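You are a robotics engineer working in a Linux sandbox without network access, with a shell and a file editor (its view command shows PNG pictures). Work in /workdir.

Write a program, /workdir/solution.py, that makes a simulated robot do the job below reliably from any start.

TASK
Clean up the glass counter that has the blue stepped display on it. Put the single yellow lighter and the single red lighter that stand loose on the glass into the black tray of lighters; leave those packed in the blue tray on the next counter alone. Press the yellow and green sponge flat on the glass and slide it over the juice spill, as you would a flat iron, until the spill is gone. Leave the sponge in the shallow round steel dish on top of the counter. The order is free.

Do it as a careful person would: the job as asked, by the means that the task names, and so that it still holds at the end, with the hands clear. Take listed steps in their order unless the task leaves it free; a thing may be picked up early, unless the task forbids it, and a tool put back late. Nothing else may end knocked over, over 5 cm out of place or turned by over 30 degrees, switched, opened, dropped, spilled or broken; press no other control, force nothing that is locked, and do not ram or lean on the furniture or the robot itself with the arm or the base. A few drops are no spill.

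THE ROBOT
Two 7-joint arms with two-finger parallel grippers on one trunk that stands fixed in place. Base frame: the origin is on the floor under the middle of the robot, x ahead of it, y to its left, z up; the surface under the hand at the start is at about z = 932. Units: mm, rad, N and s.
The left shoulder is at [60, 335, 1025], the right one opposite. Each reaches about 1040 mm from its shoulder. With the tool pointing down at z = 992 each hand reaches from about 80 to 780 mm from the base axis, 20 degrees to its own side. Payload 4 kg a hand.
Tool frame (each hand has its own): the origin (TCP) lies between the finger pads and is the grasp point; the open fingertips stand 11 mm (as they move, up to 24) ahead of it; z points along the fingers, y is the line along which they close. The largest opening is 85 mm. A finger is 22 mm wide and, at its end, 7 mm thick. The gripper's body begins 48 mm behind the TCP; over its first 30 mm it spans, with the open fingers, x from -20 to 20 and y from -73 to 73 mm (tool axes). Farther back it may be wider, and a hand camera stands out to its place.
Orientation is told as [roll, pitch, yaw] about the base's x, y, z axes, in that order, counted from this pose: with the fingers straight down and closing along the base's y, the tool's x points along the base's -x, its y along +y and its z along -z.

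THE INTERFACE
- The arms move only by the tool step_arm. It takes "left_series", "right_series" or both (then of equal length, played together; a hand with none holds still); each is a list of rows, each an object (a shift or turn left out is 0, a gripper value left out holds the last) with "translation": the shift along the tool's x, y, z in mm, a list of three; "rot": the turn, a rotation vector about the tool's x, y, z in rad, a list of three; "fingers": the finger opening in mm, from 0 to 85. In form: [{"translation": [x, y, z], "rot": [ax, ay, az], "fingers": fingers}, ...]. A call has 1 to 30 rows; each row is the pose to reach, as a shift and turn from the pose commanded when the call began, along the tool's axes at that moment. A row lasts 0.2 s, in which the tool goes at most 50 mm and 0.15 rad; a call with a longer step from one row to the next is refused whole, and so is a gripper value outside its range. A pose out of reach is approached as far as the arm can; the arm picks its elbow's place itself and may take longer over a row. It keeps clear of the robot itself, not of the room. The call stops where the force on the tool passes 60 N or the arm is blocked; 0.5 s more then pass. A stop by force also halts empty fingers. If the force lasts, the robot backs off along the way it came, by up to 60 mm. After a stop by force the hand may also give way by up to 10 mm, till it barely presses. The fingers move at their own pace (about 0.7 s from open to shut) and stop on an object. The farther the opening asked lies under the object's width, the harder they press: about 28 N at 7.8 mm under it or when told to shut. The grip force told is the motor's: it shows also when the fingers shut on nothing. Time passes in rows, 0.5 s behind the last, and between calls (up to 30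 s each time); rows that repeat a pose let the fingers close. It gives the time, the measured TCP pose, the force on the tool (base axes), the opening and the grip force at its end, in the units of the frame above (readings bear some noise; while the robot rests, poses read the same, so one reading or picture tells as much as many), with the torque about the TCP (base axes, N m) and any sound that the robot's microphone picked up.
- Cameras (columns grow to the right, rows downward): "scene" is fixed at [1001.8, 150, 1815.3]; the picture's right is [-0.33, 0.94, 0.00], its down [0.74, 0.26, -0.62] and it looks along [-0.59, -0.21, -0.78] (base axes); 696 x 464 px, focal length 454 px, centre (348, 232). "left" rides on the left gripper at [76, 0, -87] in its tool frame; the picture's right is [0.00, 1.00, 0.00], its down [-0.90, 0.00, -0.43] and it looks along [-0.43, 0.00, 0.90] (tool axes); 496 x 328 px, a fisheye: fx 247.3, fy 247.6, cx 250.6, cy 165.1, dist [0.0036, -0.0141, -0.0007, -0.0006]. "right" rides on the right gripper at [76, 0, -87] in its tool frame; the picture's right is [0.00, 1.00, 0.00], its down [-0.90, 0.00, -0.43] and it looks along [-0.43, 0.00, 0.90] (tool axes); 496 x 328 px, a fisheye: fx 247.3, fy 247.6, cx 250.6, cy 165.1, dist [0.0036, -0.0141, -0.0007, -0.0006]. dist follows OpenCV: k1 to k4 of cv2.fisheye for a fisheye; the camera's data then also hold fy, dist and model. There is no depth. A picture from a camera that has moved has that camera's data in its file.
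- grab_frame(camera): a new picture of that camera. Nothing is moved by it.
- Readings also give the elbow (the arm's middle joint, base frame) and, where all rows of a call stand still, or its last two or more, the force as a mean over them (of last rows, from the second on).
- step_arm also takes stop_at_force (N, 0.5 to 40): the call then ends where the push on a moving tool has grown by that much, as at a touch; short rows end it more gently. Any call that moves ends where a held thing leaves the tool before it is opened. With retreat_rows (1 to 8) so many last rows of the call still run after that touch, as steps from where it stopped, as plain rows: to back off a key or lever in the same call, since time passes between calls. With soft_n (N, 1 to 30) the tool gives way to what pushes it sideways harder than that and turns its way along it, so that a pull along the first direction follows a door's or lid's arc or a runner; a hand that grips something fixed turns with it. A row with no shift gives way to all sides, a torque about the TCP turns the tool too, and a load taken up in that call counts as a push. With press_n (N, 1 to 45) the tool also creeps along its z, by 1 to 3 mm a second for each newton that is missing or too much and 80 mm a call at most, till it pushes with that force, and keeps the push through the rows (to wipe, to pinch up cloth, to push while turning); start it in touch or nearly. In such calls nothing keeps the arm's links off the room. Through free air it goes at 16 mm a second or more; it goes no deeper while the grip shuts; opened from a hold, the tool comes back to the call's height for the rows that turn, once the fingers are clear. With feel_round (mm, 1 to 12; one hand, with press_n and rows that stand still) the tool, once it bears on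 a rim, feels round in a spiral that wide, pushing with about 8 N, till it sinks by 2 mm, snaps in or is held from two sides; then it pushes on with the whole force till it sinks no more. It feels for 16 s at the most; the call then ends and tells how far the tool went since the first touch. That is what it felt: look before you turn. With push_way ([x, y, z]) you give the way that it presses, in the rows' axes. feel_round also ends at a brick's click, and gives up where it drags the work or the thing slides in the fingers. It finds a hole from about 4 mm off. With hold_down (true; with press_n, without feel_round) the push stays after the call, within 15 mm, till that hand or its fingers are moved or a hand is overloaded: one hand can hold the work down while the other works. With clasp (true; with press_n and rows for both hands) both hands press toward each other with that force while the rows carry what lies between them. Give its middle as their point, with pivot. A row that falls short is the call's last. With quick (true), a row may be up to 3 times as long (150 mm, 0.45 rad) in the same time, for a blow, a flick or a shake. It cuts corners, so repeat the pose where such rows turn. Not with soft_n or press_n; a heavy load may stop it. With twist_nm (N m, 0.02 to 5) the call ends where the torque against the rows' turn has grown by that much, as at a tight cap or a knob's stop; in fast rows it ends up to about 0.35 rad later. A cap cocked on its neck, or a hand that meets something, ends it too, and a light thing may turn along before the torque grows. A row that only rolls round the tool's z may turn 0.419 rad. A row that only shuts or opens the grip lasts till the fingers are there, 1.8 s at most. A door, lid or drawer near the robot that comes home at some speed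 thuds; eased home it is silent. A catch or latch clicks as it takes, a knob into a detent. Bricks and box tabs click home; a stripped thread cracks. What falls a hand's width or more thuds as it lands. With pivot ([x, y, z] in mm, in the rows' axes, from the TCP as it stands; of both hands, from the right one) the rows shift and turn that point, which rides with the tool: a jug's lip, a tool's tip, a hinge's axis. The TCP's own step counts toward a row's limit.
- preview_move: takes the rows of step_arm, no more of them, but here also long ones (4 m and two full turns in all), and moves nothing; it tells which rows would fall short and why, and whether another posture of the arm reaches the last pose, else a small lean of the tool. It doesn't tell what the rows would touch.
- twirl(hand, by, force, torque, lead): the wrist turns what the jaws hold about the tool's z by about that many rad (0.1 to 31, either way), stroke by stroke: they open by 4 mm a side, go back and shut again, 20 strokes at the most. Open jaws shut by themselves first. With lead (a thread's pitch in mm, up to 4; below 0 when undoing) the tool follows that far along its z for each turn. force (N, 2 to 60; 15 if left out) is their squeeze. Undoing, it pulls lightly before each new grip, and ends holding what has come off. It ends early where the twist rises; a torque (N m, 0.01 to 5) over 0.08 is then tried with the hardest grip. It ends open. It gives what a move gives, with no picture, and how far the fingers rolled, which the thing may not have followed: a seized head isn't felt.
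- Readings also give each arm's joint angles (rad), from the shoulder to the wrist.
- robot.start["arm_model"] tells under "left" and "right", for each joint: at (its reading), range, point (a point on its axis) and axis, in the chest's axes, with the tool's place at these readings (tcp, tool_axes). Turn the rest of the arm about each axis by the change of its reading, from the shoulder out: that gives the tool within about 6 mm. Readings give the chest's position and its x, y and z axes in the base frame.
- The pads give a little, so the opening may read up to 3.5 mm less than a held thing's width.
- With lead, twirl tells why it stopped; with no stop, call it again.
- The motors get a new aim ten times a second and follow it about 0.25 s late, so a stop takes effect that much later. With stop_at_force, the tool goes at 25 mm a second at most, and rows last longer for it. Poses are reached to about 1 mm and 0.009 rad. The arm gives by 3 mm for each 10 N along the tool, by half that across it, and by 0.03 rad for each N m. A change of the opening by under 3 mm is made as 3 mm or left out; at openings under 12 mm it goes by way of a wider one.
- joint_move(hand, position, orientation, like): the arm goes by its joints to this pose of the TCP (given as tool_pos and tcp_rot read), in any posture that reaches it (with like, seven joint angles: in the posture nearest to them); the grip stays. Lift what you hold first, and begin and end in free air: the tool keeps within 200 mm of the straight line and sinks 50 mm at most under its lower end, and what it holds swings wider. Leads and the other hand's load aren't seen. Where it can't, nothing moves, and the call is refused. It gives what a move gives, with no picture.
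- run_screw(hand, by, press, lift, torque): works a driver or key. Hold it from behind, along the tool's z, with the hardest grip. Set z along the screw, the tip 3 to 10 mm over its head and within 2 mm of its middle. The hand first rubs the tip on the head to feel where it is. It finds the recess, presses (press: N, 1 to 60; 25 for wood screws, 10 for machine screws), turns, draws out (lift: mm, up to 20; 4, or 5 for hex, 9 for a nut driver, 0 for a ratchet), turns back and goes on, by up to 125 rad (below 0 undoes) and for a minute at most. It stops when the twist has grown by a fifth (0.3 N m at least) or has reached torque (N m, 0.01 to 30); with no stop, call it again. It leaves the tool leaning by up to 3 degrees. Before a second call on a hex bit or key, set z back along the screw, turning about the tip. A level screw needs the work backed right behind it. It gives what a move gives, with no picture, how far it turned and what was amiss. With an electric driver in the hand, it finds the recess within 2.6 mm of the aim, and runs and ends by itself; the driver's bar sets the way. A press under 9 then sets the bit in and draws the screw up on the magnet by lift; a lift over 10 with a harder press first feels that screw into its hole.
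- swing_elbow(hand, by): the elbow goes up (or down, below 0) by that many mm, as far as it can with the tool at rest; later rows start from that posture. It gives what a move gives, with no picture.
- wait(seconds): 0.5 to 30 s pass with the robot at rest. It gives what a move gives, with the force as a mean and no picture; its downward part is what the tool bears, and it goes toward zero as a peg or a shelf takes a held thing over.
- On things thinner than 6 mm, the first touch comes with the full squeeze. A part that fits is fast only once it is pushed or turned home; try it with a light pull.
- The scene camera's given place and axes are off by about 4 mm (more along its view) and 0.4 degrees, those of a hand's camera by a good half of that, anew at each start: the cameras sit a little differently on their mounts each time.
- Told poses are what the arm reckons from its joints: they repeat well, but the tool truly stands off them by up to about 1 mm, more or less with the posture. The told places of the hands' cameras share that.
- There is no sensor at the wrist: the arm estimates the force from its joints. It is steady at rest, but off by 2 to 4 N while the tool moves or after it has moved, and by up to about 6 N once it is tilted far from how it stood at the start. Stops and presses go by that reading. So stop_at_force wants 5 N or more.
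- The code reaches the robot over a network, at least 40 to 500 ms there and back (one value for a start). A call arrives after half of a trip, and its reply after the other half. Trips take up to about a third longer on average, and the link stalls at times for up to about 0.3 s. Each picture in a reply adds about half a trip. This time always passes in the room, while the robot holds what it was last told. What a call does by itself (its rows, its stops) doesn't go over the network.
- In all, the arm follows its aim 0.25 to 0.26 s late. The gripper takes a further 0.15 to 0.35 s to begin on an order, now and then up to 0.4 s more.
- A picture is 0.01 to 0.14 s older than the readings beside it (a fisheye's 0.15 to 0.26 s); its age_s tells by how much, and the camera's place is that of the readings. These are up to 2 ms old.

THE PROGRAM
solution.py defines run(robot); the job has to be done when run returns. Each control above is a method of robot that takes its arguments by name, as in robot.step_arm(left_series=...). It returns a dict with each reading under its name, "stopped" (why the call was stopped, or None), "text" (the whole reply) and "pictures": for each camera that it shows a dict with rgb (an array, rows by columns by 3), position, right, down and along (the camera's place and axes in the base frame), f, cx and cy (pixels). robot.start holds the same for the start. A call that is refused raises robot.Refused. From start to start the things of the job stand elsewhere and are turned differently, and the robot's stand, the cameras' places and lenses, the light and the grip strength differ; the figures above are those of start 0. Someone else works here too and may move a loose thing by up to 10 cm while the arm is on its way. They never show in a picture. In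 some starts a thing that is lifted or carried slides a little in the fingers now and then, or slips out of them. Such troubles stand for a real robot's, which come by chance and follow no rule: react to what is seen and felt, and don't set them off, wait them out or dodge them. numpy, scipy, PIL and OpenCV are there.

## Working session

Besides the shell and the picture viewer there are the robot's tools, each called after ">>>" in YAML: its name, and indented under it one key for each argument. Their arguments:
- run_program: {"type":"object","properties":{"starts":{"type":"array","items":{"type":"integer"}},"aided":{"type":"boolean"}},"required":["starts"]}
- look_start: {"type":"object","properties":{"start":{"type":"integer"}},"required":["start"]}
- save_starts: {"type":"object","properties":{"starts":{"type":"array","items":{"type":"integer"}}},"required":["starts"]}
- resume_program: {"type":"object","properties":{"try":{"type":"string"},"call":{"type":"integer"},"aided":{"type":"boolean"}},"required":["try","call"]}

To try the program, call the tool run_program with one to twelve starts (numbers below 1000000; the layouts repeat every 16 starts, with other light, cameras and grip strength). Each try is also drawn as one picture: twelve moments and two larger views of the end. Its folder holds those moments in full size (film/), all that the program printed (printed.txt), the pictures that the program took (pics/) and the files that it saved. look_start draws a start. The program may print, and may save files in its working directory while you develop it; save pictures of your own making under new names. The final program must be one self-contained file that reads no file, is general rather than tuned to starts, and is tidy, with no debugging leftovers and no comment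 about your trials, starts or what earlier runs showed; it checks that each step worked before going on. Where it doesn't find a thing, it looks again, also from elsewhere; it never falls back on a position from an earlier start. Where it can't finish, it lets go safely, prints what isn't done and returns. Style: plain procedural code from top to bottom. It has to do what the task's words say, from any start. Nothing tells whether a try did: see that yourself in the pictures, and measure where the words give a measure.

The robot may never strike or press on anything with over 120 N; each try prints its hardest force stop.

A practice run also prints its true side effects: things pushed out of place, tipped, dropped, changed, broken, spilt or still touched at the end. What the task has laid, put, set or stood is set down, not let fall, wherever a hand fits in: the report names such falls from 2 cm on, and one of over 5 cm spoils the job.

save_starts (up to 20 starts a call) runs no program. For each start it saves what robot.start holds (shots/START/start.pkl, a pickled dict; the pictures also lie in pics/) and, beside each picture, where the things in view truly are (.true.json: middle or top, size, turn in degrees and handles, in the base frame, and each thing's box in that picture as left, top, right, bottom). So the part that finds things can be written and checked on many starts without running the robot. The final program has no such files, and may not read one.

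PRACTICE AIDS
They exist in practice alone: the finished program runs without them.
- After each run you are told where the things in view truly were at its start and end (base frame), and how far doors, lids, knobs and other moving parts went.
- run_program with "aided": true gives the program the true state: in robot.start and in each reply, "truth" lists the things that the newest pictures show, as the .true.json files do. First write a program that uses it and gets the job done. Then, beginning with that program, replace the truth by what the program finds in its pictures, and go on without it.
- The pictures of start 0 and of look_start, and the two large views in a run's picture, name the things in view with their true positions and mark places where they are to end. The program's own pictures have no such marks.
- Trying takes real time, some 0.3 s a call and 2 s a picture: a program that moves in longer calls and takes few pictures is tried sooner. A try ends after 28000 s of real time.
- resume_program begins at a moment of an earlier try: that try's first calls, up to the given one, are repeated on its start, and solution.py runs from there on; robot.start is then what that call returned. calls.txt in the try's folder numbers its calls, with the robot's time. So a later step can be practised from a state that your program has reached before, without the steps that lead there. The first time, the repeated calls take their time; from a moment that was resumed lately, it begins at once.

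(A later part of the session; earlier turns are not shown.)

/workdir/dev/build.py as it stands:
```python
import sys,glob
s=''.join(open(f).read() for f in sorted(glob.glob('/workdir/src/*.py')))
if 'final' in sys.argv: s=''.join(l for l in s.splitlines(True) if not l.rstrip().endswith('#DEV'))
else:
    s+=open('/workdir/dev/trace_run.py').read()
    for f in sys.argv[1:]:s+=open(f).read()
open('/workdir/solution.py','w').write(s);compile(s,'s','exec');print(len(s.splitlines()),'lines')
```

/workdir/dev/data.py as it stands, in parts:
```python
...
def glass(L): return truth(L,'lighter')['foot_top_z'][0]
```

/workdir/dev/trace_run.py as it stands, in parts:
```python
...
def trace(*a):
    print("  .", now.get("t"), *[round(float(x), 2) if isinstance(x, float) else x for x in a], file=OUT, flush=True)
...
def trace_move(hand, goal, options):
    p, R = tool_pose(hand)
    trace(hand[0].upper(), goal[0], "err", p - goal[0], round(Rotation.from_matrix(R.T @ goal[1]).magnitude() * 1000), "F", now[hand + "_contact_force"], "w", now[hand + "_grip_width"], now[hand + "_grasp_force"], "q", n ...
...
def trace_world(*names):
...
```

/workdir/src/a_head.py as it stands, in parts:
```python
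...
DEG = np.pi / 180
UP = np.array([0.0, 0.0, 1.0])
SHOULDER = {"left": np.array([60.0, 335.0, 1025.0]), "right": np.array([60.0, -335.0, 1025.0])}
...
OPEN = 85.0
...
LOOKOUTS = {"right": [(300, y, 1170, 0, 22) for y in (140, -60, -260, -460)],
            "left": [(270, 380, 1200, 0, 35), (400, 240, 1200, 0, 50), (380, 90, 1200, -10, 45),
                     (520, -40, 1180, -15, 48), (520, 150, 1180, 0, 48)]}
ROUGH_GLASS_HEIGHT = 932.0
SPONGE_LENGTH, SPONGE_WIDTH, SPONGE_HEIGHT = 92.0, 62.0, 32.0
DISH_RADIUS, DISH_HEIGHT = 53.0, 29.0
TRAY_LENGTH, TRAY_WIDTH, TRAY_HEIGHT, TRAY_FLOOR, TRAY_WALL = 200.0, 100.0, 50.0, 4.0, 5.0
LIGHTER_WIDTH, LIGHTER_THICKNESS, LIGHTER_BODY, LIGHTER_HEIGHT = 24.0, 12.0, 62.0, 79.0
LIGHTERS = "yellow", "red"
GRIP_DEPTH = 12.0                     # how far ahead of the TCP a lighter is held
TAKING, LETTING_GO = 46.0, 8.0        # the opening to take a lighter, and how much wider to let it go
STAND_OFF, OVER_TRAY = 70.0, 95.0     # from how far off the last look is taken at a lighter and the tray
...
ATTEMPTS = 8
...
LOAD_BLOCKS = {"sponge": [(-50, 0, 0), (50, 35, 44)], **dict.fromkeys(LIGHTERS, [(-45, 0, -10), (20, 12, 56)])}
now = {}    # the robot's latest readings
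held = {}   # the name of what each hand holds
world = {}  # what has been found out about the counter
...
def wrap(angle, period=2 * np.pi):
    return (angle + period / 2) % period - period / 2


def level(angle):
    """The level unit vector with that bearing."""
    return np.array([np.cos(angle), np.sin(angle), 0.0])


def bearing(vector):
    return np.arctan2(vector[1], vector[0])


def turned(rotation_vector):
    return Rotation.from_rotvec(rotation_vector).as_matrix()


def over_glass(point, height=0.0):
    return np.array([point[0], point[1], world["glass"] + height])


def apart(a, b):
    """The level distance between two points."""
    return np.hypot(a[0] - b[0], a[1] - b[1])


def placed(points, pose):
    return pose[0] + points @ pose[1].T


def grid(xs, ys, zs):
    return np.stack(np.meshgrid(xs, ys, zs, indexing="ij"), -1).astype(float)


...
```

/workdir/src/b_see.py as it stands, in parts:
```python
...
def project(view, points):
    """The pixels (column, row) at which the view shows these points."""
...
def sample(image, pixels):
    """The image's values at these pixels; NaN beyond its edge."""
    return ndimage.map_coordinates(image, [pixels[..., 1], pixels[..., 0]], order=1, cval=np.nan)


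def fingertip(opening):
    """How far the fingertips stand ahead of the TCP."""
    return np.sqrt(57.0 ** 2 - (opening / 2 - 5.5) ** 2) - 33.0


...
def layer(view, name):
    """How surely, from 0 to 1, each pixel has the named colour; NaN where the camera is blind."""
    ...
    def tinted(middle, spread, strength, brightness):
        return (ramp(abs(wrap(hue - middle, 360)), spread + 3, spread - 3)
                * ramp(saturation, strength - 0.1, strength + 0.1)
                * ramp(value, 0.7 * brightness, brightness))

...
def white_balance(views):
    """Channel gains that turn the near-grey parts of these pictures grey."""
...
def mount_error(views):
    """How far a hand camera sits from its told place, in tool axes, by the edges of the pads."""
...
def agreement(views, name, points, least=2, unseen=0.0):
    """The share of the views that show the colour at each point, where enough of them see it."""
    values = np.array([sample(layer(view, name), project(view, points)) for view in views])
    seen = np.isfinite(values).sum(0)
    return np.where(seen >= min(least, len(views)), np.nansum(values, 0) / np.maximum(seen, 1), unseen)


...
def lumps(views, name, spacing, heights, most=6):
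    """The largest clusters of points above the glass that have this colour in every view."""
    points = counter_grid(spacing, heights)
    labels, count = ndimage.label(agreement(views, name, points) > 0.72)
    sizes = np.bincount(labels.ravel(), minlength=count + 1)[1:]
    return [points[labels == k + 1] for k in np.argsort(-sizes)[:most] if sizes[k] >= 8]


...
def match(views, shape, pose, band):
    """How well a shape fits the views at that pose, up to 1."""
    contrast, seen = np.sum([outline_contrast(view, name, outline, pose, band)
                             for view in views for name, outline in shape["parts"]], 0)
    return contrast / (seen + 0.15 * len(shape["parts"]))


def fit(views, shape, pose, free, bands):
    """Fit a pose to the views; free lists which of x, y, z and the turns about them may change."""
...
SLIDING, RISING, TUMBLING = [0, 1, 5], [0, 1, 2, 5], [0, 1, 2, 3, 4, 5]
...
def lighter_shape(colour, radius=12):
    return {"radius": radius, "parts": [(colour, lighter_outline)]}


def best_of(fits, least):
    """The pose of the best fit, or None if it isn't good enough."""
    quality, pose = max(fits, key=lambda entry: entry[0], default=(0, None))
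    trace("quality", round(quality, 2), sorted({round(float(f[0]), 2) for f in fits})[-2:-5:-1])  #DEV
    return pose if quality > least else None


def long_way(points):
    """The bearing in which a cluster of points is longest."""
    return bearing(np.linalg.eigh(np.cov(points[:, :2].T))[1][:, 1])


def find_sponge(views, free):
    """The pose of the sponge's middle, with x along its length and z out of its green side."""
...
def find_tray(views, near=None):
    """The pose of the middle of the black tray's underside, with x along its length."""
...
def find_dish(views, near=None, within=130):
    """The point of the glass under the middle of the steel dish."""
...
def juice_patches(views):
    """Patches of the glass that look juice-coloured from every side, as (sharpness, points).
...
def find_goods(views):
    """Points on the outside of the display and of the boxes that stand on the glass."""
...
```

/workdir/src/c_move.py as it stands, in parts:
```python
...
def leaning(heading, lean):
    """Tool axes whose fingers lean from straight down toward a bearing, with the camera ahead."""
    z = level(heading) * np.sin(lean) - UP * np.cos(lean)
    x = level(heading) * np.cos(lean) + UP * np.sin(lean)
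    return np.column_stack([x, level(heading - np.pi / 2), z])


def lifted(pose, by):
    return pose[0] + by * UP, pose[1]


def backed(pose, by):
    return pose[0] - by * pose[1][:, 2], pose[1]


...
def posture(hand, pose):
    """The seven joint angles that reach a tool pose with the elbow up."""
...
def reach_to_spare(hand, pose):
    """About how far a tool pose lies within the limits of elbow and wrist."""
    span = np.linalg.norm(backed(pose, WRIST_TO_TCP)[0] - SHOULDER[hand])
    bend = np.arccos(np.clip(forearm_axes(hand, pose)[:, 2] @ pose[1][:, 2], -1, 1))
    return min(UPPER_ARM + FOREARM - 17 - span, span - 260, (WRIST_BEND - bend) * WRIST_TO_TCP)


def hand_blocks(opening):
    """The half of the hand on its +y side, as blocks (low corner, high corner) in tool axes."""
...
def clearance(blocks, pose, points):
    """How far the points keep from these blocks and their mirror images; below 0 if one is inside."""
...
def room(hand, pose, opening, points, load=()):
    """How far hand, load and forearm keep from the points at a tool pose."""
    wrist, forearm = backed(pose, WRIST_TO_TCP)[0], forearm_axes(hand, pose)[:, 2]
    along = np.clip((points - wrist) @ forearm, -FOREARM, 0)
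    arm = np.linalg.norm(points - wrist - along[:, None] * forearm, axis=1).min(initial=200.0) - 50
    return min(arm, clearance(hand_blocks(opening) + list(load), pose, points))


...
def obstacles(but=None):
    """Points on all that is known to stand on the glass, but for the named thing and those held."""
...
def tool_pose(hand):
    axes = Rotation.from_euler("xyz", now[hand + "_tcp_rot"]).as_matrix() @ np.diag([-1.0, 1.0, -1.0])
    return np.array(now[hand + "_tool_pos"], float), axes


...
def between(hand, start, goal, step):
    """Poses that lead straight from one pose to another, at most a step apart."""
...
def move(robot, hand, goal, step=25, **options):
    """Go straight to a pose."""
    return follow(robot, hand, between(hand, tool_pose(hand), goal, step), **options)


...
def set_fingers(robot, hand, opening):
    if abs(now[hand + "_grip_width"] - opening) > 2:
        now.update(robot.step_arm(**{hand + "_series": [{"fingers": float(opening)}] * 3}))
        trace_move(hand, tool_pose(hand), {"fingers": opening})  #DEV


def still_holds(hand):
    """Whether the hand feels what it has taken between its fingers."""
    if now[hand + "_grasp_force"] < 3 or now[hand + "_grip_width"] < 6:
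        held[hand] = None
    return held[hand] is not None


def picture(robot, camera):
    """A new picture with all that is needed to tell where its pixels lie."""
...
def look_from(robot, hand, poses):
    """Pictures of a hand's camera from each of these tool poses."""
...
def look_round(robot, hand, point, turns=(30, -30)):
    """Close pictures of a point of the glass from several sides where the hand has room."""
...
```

```bash
cd /workdir && cat > dev/ed.py <<'E'
class F:
    def __init__(s,n):s.p='/workdir/src/'+{'a':'a_head','b':'b_see','c':'c_move','d':'d_job'}[n]+'.py';s.t=open(s.p).read()
    def save(s):open(s.p,'w').write(s.t)
    def rep(s,a,b):
        assert a in s.t,a
        s.t=s.t.replace(a,b);s.save()
    def fn(s,name,new):
        """replace a whole top-level function"""
        i=s.t.index('def '+name+'(');j=s.t.find('\n\n\n',i);j=len(s.t) if j<0 else j+3
        s.t=s.t[:i]+(new.strip('\n')+'\n\n\n' if new.strip() else '')+s.t[j:];s.save()
E
cd dev; python3 - <<'E'
from ed import F
a=F('a');b=F('b');c=F('c')
a.rep("""STAND_OFF, OVER_TRAY = 70.0, 95.0     # from how far off the last look is taken at a lighter and the tray
SPONGE_GRIP, SQUEEZED = 14.0, 28.0    # the TCP's height over the sponge's middle; the opening that holds it
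WIPING_FORCE, WIPING_STEP = 7.0, 12.0
""","""OVER_TRAY = 70.0                      # how far over its place a lighter waits for the last look at the tray
RAISING_LEAN = -35 * DEG              # the lean that takes a lying lighter so that it can be stood up
SPONGE_GRIP, SQUEEZED = 14.0, 28.0    # how far ahead of the TCP the sponge is held, and at what opening
WIPING_HEADING, WIPING_LEAN = 20 * DEG, 20 * DEG  # the hand leans over the flat sponge, to reach farther
WIPING_FORCE, WIPING_STEP = 7.0, 12.0
""")
a.rep('[(-50, 0, 0), (50, 35, 44)]','[(-54, 0, -10), (50, 35, 50)]')
b.rep("tinted(50, 15, 0.5, 0.5)","tinted(50, 15, 0.47, 0.5)")
b.fn('find_lighter','''
def head_shows(views, lighter):
    """How strongly all views show one and the same pattern where a lying lighter's head would be."""
    head = placed(grid(np.arange(-12, 13, 2), [0], LIGHTER_BODY / 2 + np.arange(2, 19, 2)), lighter) + 3 * UP
    patterns = [sample(layer(view, "light"), project(view, head)) for view in views]
    patterns = [pattern - pattern.mean() for pattern in patterns if np.isfinite(pattern).all()]
    return np.mean([np.mean(a * b) for a, b in itertools.combinations(patterns, 2)] or 0)


def find_lighter(views, colour):
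    """The pose of the middle of a lighter's coloured body, with x along its width and z toward its head."""
    tall = world["goods"][world["goods"][:, 2] > world["glass"] + 110]
    fits = []
    for lump in lumps(views, colour, 4, np.arange(4, 112, 6), 8):
        if np.ptp(lump, axis=0).max() > 100 or np.any(apart(tall.T, lump.mean(0)) < 15):
            continue
        for yaw in (0, 60, 120):
            pose = over_glass(lump.mean(0), LIGHTER_BODY / 2), turned(yaw * DEG * UP)
            fits.append(fit(views, lighter_shape(colour), pose, SLIDING, [6, 2.5]))
        pose = lump.mean(0), turned((long_way(lump) + np.pi / 2) * UP) @ turned([np.pi / 2, 0, 0])
        quality, (middle, axes) = fit(views, lighter_shape(colour, 25), pose, RISING, [6, 2.5])
        trace("ends", quality, [round(1000 * head_shows(views, (middle, axes * [s, 1, s]))) for s in (1, -1)]) if quality > 0.35 else 0  #DEV
        fits.append((quality - 0.05, max((middle, axes), (middle, axes * [-1, 1, -1]),
                                         key=lambda lying: head_shows(views, lying))))
    return best_of(fits, 0.33)
''')
c.fn('travel','''
def move_by_joints(robot, hand, goal):
    """Go to a pose in short joint moves, which keep the elbow up and the joints off their ends."""
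    poses = between(hand, tool_pose(hand), goal, 25)
    last = posture(hand, poses[0])
    for pose, after in zip(poses, poses[1:] + [None]):
        if after is not None and abs(posture(hand, after) - last)[:6].max() < 0.6:
            continue
        last = posture(hand, pose)
        try:
            now.update(robot.joint_move(
                hand=hand, position=pose[0].tolist(), like=last.tolist(),
                orientation=Rotation.from_matrix(pose[1] * [-1, 1, -1]).as_euler("xyz").tolist()))
            trace_move(hand, pose, "joints") if after is None or now["stopped"] else 0  #DEV
        except robot.Refused:
            trace("REFUSED", pose[0], last)  #DEV
            move(robot, hand, pose)
        if now["stopped"]:
            return False
    return arrived(hand, goal)


def travel(robot, hand, goal):
    """Go to a pose by rising as far as the things on the counter ask for, crossing and sinking."""
    start, points = tool_pose(hand), obstacles()
    load = [LOAD_BLOCKS[held[hand]]] if held[hand] else []
    ways = []
    for height in range(100, 460, 20):
        ends = [lifted(pose, max(0, world["glass"] + height - pose[0][2])) for pose in (start, goal)]
        free = min(room(hand, pose, now[hand + "_grip_width"], points, load)
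                   for pose in between(hand, *ends, 25))
        ways.append((min(free, 28) - 0.04 * height, ends))
        if free > 28:
            break
    up, over = max(ways, key=lambda way: way[0])[1]
    if up[0][2] > start[0][2] + 1:
        move(robot, hand, up)
        if now["stopped"]:
            return False
    if held[hand]:
        crossed = move(robot, hand, over) or not now["stopped"] and move_by_joints(robot, hand, over)
    else:
        crossed = move_by_joints(robot, hand, over)
    return crossed and (over[0][2] < goal[0][2] + 1 or move(robot, hand, goal))
''')
c.rep('''def follow(''','''def arrived(hand, pose):
    position, axes = tool_pose(hand)
    return np.linalg.norm(position - pose[0]) < 9 and Rotation.from_matrix(axes.T @ pose[1]).magnitude() < 0.02


def follow(''')
c.rep('''        position, axes = tool_pose(hand)
        trace_move(hand, stretch[-1], options)  #DEV
        if (now["stopped"] or np.linalg.norm(position - stretch[-1][0]) > 9
                or Rotation.from_matrix(axes.T @ stretch[-1][1]).magnitude() > 0.02):
''','''        trace_move(hand, stretch[-1], options)  #DEV
        if now["stopped"] or not arrived(hand, stretch[-1]):
''')
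c.fn('move','')
c.rep('''def follow(robot, hand, poses, **options):
    """Lead the tool through poses; False if it was stopped or fell short on the way."""
''','''def move(robot, hand, goal, step=22, **options):
    """Go straight to a pose; False if the tool was stopped or fell short on the way."""
    poses = between(hand, tool_pose(hand), goal, step)
''')
c.fn('park','''
def park(robot, hand):
    travel(robot, hand, (SHOULDER[hand] + [220, 0, 195], leaning(0, 10 * DEG)))
''')
a.rep("""[(270, 380, 1200, 0, 35), (400, 240, 1200, 0, 50), (380, 90, 1200, -10, 45),
                     (520, -40, 1180, -15, 48), (520, 150, 1180, 0, 48)]}""","""[(290, 340, 1200, 0, 33), (390, 240, 1200, 0, 48), (380, 90, 1200, -10, 45),
                     (520, -40, 1180, -15, 48), (520, 150, 1180, 0, 48)]}""")
a.rep("for y in (140, -60, -260, -460)","for y in (-440, -250, -60, 130)")
E
cat > ../src/d_job.py <<'E'
# ---------------------------------------------------------------- taking up and setting down

def roomiest(hand, choices, opening, points):
    """Of choices (cost, poses), the poses that leave the arm most room for their cost, as (room, poses)."""
    rated = [(min([20] + [room(hand, pose, opening, points) for pose in poses]) - cost, poses)
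             for cost, poses in choices if all(reach_to_spare(hand, pose) > 0 for pose in poses)]
    return max(rated, key=lambda choice: choice[0], default=(-np.inf, None))


def grasp(robot, hand, name, pose, opening):
    """Go in to a pose, shut the fingers on the thing there and lift it a little."""
    outside, wide = tool_pose(hand), min(now[hand + "_grip_width"], OPEN)
    if move(robot, hand, pose, 5, stop_at_force=12):
        set_fingers(robot, hand, opening)
        held[hand], world["taken at"][hand] = name, pose
        if still_holds(hand):
            move(robot, hand, lifted(pose, 20), 5)
        if still_holds(hand):
            return True
        set_fingers(robot, hand, wide)
    move(robot, hand, outside)
    return False


def sink_to_touch(robot, hand, pose):
    """Sink toward a pose and a little past it until something is felt; gives the height over the pose."""
    move(robot, hand, lifted(pose, 14), 5, stop_at_force=10)
    for _ in range(3):
        before = tool_pose(hand)[0][2] - pose[0][2]
        move(robot, hand, lifted(pose, -10), 1.2, stop_at_force=8)
        height = tool_pose(hand)[0][2] - pose[0][2]
        if height < 2 or height > before - 1.5:
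            break
    trace("touch at", height)  #DEV
    return height


def let_go(robot, hand, opening):
    set_fingers(robot, hand, opening)
    held[hand] = None
    move(robot, hand, backed(tool_pose(hand), 55), 10)


def set_down(robot, hand, pose, opening):
    """Lower what the hand holds until it stands and let go; False if it meets something too early."""
    above = tool_pose(hand)
    if sink_to_touch(robot, hand, pose) > 25:
        move(robot, hand, above)
        return False
    let_go(robot, hand, opening)
    return True


def put_back(robot, hand):
    """Set what the hand still holds down where it was taken from."""
    if still_holds(hand) and travel(robot, hand, lifted(world["taken at"][hand], 35)):
        sink_to_touch(robot, hand, world["taken at"][hand])
        let_go(robot, hand, TAKING if hand == "left" else OPEN)


# ---------------------------------------------------------------- looking over the counter

def sweep(robot, hand, shift):
    """Pictures of a hand's part of the counter from high above it."""
    set_fingers(robot, hand, OPEN)
    return look_from(robot, hand, [(np.array([x, y - shift, z + shift]), leaning(heading * DEG, lean * DEG))
                                   for x, y, z, heading, lean in LOOKOUTS[hand]])


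def calibrate(camera, views):
    """Find a camera's colour cast and, on a hand, its true place; put its views right."""
    world["gains"][camera] = white_balance(views)
    if camera != "scene":
        error = mount_error(views)
        world["mounts"][camera] += error
        for view in views:
            view["position"] += view["tool"][1] @ error
    return views


def survey(robot, shift):
    """Look over the whole counter with all cameras and note the things whose place isn't known."""
    scene = calibrate("scene", [picture(robot, "scene")])
    right = calibrate("right", sweep(robot, "right", shift))
    park(robot, "right")
    left = calibrate("left", sweep(robot, "left", shift))
    if world["sponge"] is None:
        world["sponge"] = find_sponge(right, RISING)
        if world["sponge"] is not None and "right" not in world["taken at"]:
            world["glass"] = world["sponge"][0][2] - SPONGE_HEIGHT / 2
    if world["spill"] is None:
        world["spill"] = best_of([patch for patch in juice_patches(left + right) if len(patch[1]) > 600], 0.5)
    world["goods"] = find_goods(left + right)
    if world["spill"] is not None:
        world["goods"] = world["goods"][apart(world["goods"].T, world["spill"].mean(0)) > 70]
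    if world["dish"] is None:
        world["dish"] = find_dish(right)
    if world["tray"] is None:
        world["tray"] = find_tray(left + scene)
    for colour in LIGHTERS:
        if world[colour] is None:
            world[colour] = find_lighter(left + right, colour)
    trace_world()  #DEV


# ---------------------------------------------------------------- the lighters

def holding_pose(foot, heading, hold):
    """The tool pose that holds an upright lighter.

    A hold tells the tool's lean, the height of the grip over the lighter's foot and the lighter's
    turn in the hand, which is 0 with the pads on its broad faces.
    """
    return backed((foot + hold["height"] * UP, leaning(heading, hold["lean"])), GRIP_DEPTH)


def best_slot(colour, hold):
    """The roomiest place in the tray for a lighter held so, as (room, tool pose)."""
    tray, points = world["tray"], obstacles(colour)
    near = points[apart(points.T, tray[0]) < 125]
    body = [[(-LIGHTER_WIDTH / 2, 0, 0), (LIGHTER_WIDTH / 2, LIGHTER_THICKNESS / 2, LIGHTER_HEIGHT)]]
    opening = (LIGHTER_WIDTH if hold["turn"] else LIGHTER_THICKNESS) + LETTING_GO
    feet = placed(grid(np.arange(-80, 81, 10), [-33, -30, -27, 27, 30, 33], [TRAY_FLOOR]), tray)
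    slots = []
    for heading in bearing(tray[1][:, 0]) + np.arange(0, 360, 10) * DEG:
        for foot in feet.reshape(-1, 3):
            pose = holding_pose(foot, heading, hold)
            spare = min(reach_to_spare("left", pose), reach_to_spare("left", lifted(pose, 100)))
            if spare > 0:
                loose = clearance(body, (foot, turned((heading + hold["turn"]) * UP)), near)
                free = clearance(hand_blocks(opening), pose, near)
                slots.append((min(loose, free, 6) + 0.1 * (loose + free) + 0.01 * min(spare, 40), pose))
    best = -np.inf, None
    for score, pose in sorted(slots, key=lambda slot: -slot[0]):
        if score < best[0]:
            break
        score -= 0.15 * max(0, 22 - room("left", pose, opening, world["goods"]))
        best = max(best, (score, pose), key=lambda slot: slot[0])
    return best


def best_approach(colour, hold):
    """The roomiest way to a standing lighter, as (room, [pose to look from, to go in from, to grip at])."""
    choices = []
    for about, skew in itertools.product((0, 180), (0,) if hold["turn"] else (0, -12, 12, -24, 24)):
        heading = bearing(world[colour][1][:, 0]) - hold["turn"] + (about + skew) * DEG
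        pose = holding_pose(over_glass(world[colour][0]), heading, hold)
        look = pose[0] + 60 * UP - 115 * level(heading), pose[1]
        choices.append((abs(skew) / 4, [look, backed(pose, 65), pose]))
    return roomiest("left", choices, TAKING, obstacles(colour))


def plan_hold(colour):
    """The (approach, hold) with most room both where the lighter stands and in the tray."""
    plans = [(0, None, None)]
    for lean, height, turn in itertools.product((45, 33), (56, 68), (0, 90)):
        hold = {"lean": lean * DEG, "height": height, "turn": turn * DEG}
        here, approach = best_approach(colour, hold)
        if here > 0:
            plans.append((min(here / 2, best_slot(colour, hold)[0]), approach, hold))
            trace("plan", lean, height, turn, "heading", round(bearing(approach[0][1][:, 0]) / DEG), "here", here, "both", plans[-1][0])  #DEV
            if plans[-1][0] > 4:
                break
    return max(plans, key=lambda plan: plan[0])[1:]


def take_standing(robot, colour, views, approach):
    """Take up a standing lighter; False if it isn't there any more or doesn't stay in the hand."""
    set_fingers(robot, "left", TAKING)
    if not travel(robot, "left", approach[0]):
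        return False
    last = picture(robot, "left")
    _, lighter = fit(views + [last], lighter_shape(colour), world[colour], [0, 1], [2.5])
    trace("last look", match([last], lighter_shape(colour), lighter, 4), lighter[0] - world[colour][0])  #DEV
    if match([last], lighter_shape(colour), lighter, 4) < 0.2:
        return False
    outside, pose = [(position + lighter[0] - world[colour][0], axes) for position, axes in approach[1:]]
    return move(robot, "left", outside) and grasp(robot, "left", colour, pose, 0)


def stand_in_tray(robot, colour, hold):
    """Carry the held lighter over the tray, see that the tray is still there and set it in."""
    for _ in range(4):
        free, pose = best_slot(colour, hold)
        views = look_from(robot, "left", [lifted(pose, OVER_TRAY)]) if free > 0 else []
        if not views:
            return False
        before, world["tray"] = world["tray"], find_tray(views, world["tray"])
        trace_world("tray")  #DEV
        if world["tray"] is None:
            return False
        turn = turned(wrap(bearing(world["tray"][1][:, 0]) - bearing(before[1][:, 0]), np.pi) * UP)
        slot = world["tray"][0] + turn @ (pose[0] - before[0]), turn @ pose[1]
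        if (apart(slot[0], pose[0]) < 10 and move(robot, "left", lifted(slot, OVER_TRAY))
                and set_down(robot, "left", slot, now["left_grip_width"] + LETTING_GO)):
            world[colour] = (backed(slot, -GRIP_DEPTH)[0] + (LIGHTER_BODY / 2 - hold["height"]) * UP,
                             turned((bearing(slot[1][:, 0]) + hold["turn"]) * UP))
            return True
        if not still_holds("left"):
            break
    return False


def pinching_pose(lighter, along, heading, lean):
    """The tool pose whose fingertips come down on both sides of a lying lighter."""
    axes = leaning(heading, lean)
    lowest = axes @ [-11 * np.sign(lean), 0, fingertip(TAKING)]
    return lighter[0] + along * lighter[1][:, 2] - LIGHTER_THICKNESS / 2 * UP - lowest, axes


def raising_pose(lighter):
    return pinching_pose(lighter, 19, bearing(lighter[1][:, 2]), RAISING_LEAN)


def carried(lighter, grip, middle, axes):
    """The tool's and the lighter's pose once a gripped lighter's middle and the tool's axes are these."""
    turn = axes @ grip[1].T
    return (middle + turn @ (grip[0] - lighter[0]), axes), (middle, turn @ lighter[1])


def plan_raising(colour):
    """Tool poses (take, set down) that stand a fallen lighter on a free spot of the glass.

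    Where the hand has no room for that, they lay it there in a way that leaves room next time.
    """
    lighter, points = world[colour], obstacles(colour)
    places = list(itertools.product(world["free spots"], np.arange(-180, 180, 20) * DEG))
    free, grips = roomiest("left", [(0, [raising_pose(lighter), lifted(raising_pose(lighter), 80)])], TAKING, points)
    trace("raising room", free)  #DEV
    if free > 4:
        choices = [(abs(heading), [carried(lighter, grips[0], over_glass(spot, LIGHTER_BODY / 2),
                                           leaning(heading, RAISING_LEAN + np.pi / 2))[0]])
                   for spot, heading in places]
    else:
        choices = []
        for along, turn, lean in itertools.product((8, -14, 22), range(0, 360, 15), (0, 20, 40)):
            if abs(wrap(turn, 180)) <= 30:
                grip = pinching_pose(lighter, along, bearing(lighter[1][:, 2]) + turn * DEG, lean * DEG)
                choices.append(((abs(along - 8) + abs(wrap(turn, 180)) + lean) / 15, [grip, lifted(grip, 80)]))
        free, grips = roomiest("left", choices, TAKING, points)
        trace("pinching room", free)  #DEV
        if free < -10:
            return None
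        choices = []
        for spot, turn in places:
            pose, laid = carried(lighter, grips[0], over_glass(spot, LIGHTER_THICKNESS / 2),
                                 turned(turn * UP) @ grips[0][1])
            spare = reach_to_spare("left", lifted(raising_pose(laid), 80))
            choices.append((abs(turn) - min(spare, 80) / 8, [pose, raising_pose(laid)]))
    free, poses = roomiest("left", choices, TAKING, points)
    return (grips[0], poses[0]) if free > 0 else None


def raise_fallen(robot, colour):
    """Take a fallen lighter off what it lies on and set it on a free spot."""
    plan = plan_raising(colour)
    if plan is None:
        return False
    grip, pose = plan
    set_fingers(robot, "left", TAKING)
    return (travel(robot, "left", lifted(grip, 35)) and sink_to_touch(robot, "left", grip) < 7
            and grasp(robot, "left", colour, lifted(tool_pose("left"), 3), 0)
            and travel(robot, "left", lifted(pose, 35)) and set_down(robot, "left", pose, TAKING))


def shows_in_tray(views, colour):
    """Whether the views show this colour inside the tray."""
    x, y = TRAY_LENGTH / 2 - TRAY_WALL, TRAY_WIDTH / 2 - TRAY_WALL
    points = placed(grid(np.arange(-x, x, 3), np.arange(-y, y, 3), np.arange(8, 64, 3)), world["tray"])
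    trace("in tray", colour, np.count_nonzero(agreement(views, colour, points) > 0.75))  #DEV
    return np.count_nonzero(agreement(views, colour, points) > 0.75) > 25


def put_lighter_away(robot, colour):
    """Bring one lighter into the tray; True once it is seen there."""
    place = None if world[colour] is None else world[colour][0]
    for attempt in range(2 * ATTEMPTS):
        set_fingers(robot, "left", OPEN)
        close = place is not None and world["tray"] is not None
        views = look_round(robot, "left", place) if close else sweep(robot, "left", attempt % 4 * 12)
        if not close:
            world["tray"] = find_tray(views)
        if world["tray"] is None:
            continue
        if shows_in_tray(views, colour):
            return True
        world[colour] = find_lighter(views, colour)
        trace_world(colour)  #DEV
        expected, place = place, None if world[colour] is None else world[colour][0]
        if place is None or not close or apart(place, expected) > 60:
            continue
        if world[colour][1][2, 2] < 0.5:
            moved = raise_fallen(robot, colour)
        else:
            world["free spots"].append(place)
            approach, hold = plan_hold(colour)
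            moved = (hold is not None and take_standing(robot, colour, views, approach)
                     and stand_in_tray(robot, colour, hold))
        put_back(robot, "left")
        here = backed(tool_pose("left"), -65)[0]
        place = here if moved else here + (place - here) * min(1, 120 / (apart(place, here) + 1))
    return False


# ---------------------------------------------------------------- the sponge

def take_sponge(robot):
    """Find the sponge and take it from above by its long sides."""
    set_fingers(robot, "right", OPEN)
    for attempt in range(ATTEMPTS):
        if world["sponge"] is None:
            world["sponge"] = find_sponge(sweep(robot, "right", attempt % 4 * 12), TUMBLING)
            continue
        middle, axes = world["sponge"]
        ahead = bearing(middle - SHOULDER["right"])
        heading = ahead + wrap(bearing(axes[:, 0]) - ahead, np.pi)
        views = look_from(robot, "right", [backed((middle, leaning(heading, WIPING_LEAN)), 90)])
        world["sponge"] = find_sponge(views, SLIDING)
        trace_world("sponge")  #DEV
        if world["sponge"] is None or apart(world["sponge"][0], middle) > 12:
            continue
        middle, axes = world["sponge"]
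        heading += wrap(bearing(axes[:, 0]) - heading, np.pi)
        pose = backed((middle, leaning(heading, WIPING_LEAN)), SPONGE_GRIP)
        if move(robot, "right", backed(pose, 30)) and grasp(robot, "right", "sponge", pose, SQUEEZED):
            return True
    return False


def wiping_way(wet):
    """Points that lead the sponge round the wet points and inward, then to and fro both ways."""
    axes = turned(WIPING_HEADING * UP)[:2, :2]
    wet = wet[:, :2] @ axes
    angles = np.linspace(0, 4 * np.pi, 49)
    spiral = np.column_stack([np.cos(angles), np.sin(angles)]) * np.minimum(1, 1.6 - angles / 10)[:, None]
    zigzag = np.column_stack([np.repeat(np.linspace(-1, 1, 5), 2), np.resize([-1, 1, 1, -1], 10)])
    corners = np.vstack([spiral, 0.9 * zigzag, -0.9 * zigzag[:, ::-1], [0, 0]])
    corners = (wet.min(0) + wet.max(0)) / 2 + corners * (np.ptp(wet, axis=0) / 2 - [10, 0])
    run = np.r_[0, np.cumsum(np.linalg.norm(np.diff(corners, axis=0), axis=1))]
    way = np.column_stack([np.interp(np.arange(0, run[-1], WIPING_STEP), run, axis) for axis in corners.T])
    if world["dish"] is not None:
        away = way - world["dish"][:2] @ axes
        away = np.sign(away) * np.maximum(abs(away) - [SPONGE_LENGTH / 2, SPONGE_WIDTH / 2], 0.1)
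        way += away * np.maximum((DISH_RADIUS + 4) / np.linalg.norm(away, axis=1) - 1, 0)[:, None]
    return way @ axes.T


def wipe_over(robot, wet):
    """Press the sponge flat on the glass and slide it over the wet points."""
    flat = leaning(WIPING_HEADING, WIPING_LEAN)
    way = [backed((over_glass(point, SPONGE_HEIGHT / 2), flat), SPONGE_GRIP)[0] for point in wiping_way(wet)]
    if not (travel(robot, "right", lifted((way[0], flat), 35))
            and move(robot, "right", lifted((way[0], flat), 9), 8)):
        return False
    way = np.array([way[0]] * 5 + way)
    for stretch in np.array_split(way, len(way) // 30 + 1):
        position, axes = tool_pose("right")
        rows = [{"translation": (((point - position) * [1, 1, 0]) @ axes).tolist()} for point in stretch]
        now.update(robot.step_arm(right_series=rows, press_n=WIPING_FORCE, push_way=(-UP @ axes).tolist()))
        trace_move("right", (stretch[-1], flat), "press")  #DEV
        if now["stopped"] or not still_holds("right"):
            break
    finished = not now["stopped"]
    move(robot, "right", lifted(tool_pose("right"), 50), 10)
    return finished and still_holds("right")


def tint(views, points):
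    """How orange the glass looks at these points in each view."""
    return np.array([ndimage.gaussian_filter(sample(layer(view, "warmth"), project(view, points)), 2)
                     for view in views])


def wipe_spill(robot):
    """Wipe until the left camera sees no juice and a further round takes no more tint off the glass."""
    wet, middle = world["spill"], world["spill"].mean(0)
    around = middle + grid(np.arange(-80, 81, 2), np.arange(-80, 81, 2), [0])[:, :, 0]
    aside = over_glass(middle, 100) + [20, -190, 0], leaning(WIPING_HEADING, WIPING_LEAN)
    before = None
    for _ in range(5):
        if not (wipe_over(robot, wet) and travel(robot, "right", aside)):
            return False
        views = look_round(robot, "left", middle, (10, -50))
        park(robot, "left")
        rest = [points for _, points in juice_patches(views) if apart(points.mean(0), middle) < 85]
        wet = np.vstack([world["spill"]] + rest)
        after = tint(views, around)
        if before is not None:
            faded = np.count_nonzero((before - after).min(0) > 0.02)
            trace("faded", faded, float(np.nanmax((before - after).min(0))) * 100, "rest", [len(p) for p in rest])  #DEV
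            if faded < 30 and len(wet) < 1.1 * len(world["spill"]):
                return True
        before = after
    return False


def lay_in_dish(robot):
    """Lay the held sponge in the dish, one end first as it is longer than the dish's floor."""
    views = look_from(robot, "right", [(over_glass(world["dish"], 130) + [20, side, 0], leaning(0, 5 * DEG))
                                       for side in (130, -130)])
    if len(views) < 2:
        return False
    dish = world["dish"] = find_dish(views, world["dish"])
    trace_world("dish")  #DEV
    if dish is None:
        return False
    pose = backed((over_glass(dish, 27) - [3, 0, 0], leaning(0, WIPING_LEAN - 12 * DEG)), 18)
    if not (travel(robot, "right", lifted(pose, 45)) and move(robot, "right", pose, 4, stop_at_force=15)):
        return False
    let_go(robot, "right", 70)
    set_fingers(robot, "right", OPEN)
    world["sponge"] = find_sponge(look_round(robot, "right", dish), TUMBLING)
    trace_world("sponge")  #DEV
    return world["sponge"] is not None and apart(world["sponge"][0], dish) < 18


def use_sponge(robot, done):
    """Wipe the spill away and leave the sponge in the dish, taking it up anew whenever it is lost."""
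    for attempt in range(ATTEMPTS):
        if not (still_holds("right") or take_sponge(robot)):
            break
        done["sponge"] = False
        if not done["spill"] and world["spill"] is not None and attempt < ATTEMPTS - 3:
            done["spill"] = wipe_spill(robot)
        elif world["dish"] is None:
            break
        elif lay_in_dish(robot):
            done["sponge"] = True
            break
    put_back(robot, "right")


# ---------------------------------------------------------------- the job

def clean_counter(robot, done):
    for hand in SHOULDER:
        position, axes = tool_pose(hand)
        for x in (position[0], min(position[0], 280)):
            move(robot, hand, (np.array([x, position[1], max(position[2], 1220)]), axes), 40)
        park(robot, hand)
    for attempt in range(3):
        survey(robot, 15 * attempt)
        for colour in LIGHTERS:
            done[colour] = done[colour] or put_lighter_away(robot, colour)
        park(robot, "left")
        if not (done["spill"] and done["sponge"]):
            use_sponge(robot, done)
            park(robot, "right")
        if all(done.values()):
            break
        break  #DEV


def run(robot):
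    now.update(robot.start)
    held.update(left=None, right=None)
    world.update({"glass": ROUGH_GLASS_HEIGHT, "goods": np.empty((0, 3)), "free spots": [], "taken at": {},
                  "gains": {}, "mounts": {hand: np.zeros(3) for hand in SHOULDER}},
                 **dict.fromkeys(("sponge", "dish", "spill", "tray") + LIGHTERS))
    steps = {"yellow": "put the yellow lighter into the tray", "red": "put the red lighter into the tray",
             "spill": "wipe the spill away", "sponge": "leave the sponge in the dish"}
    done = dict.fromkeys(steps, False)
    try:
        clean_counter(robot, done)
    except robot.Refused as refusal:
        print("The robot refused a move:", refusal)
        for hand in SHOULDER:
            put_back(robot, hand)
            park(robot, hand)
    for name, step in steps.items():
        print("Done:" if done[name] else "NOT done:", step)
E
cat > x2.py <<'E'

# practice only: let things go in mid carry, to try the recovery
real_travel, DROPS = travel, {"yellow": 1, "red": 1, "sponge": 0}
def travel(robot, hand, goal):
    name = held[hand]
    if name and DROPS[name] > 0 and apart(goal[0], tool_pose(hand)[0]) > 120:
        DROPS[name] -= 1
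        rng = np.random.default_rng(int(abs(goal[0][1]) * 100))
        up = lifted(tool_pose(hand), goal[0][2] + 20 - tool_pose(hand)[0][2]); move(robot, hand, up)
        poses = between(hand, up, lifted(goal, 20), 22)[:30]; poses = poses[:max(3, int(len(poses) * rng.uniform(0.1, 0.75)))]
        p, R = tool_pose(hand)
        rows = [{"translation": ((q - p) @ R).tolist(), "rot": Rotation.from_matrix(R.T @ Q).as_rotvec().tolist()} for q, Q in poses]
        rows[-3]["fingers"] = 85.0
        now.update(robot.step_arm(**{hand + "_series": rows})); trace("DROPPED", name, tool_pose(hand)[0])
        return False
    return real_travel(robot, hand, goal)
def use_sponge(robot, done): pass
E
python3 build.py
```

```text
1219 lines
```

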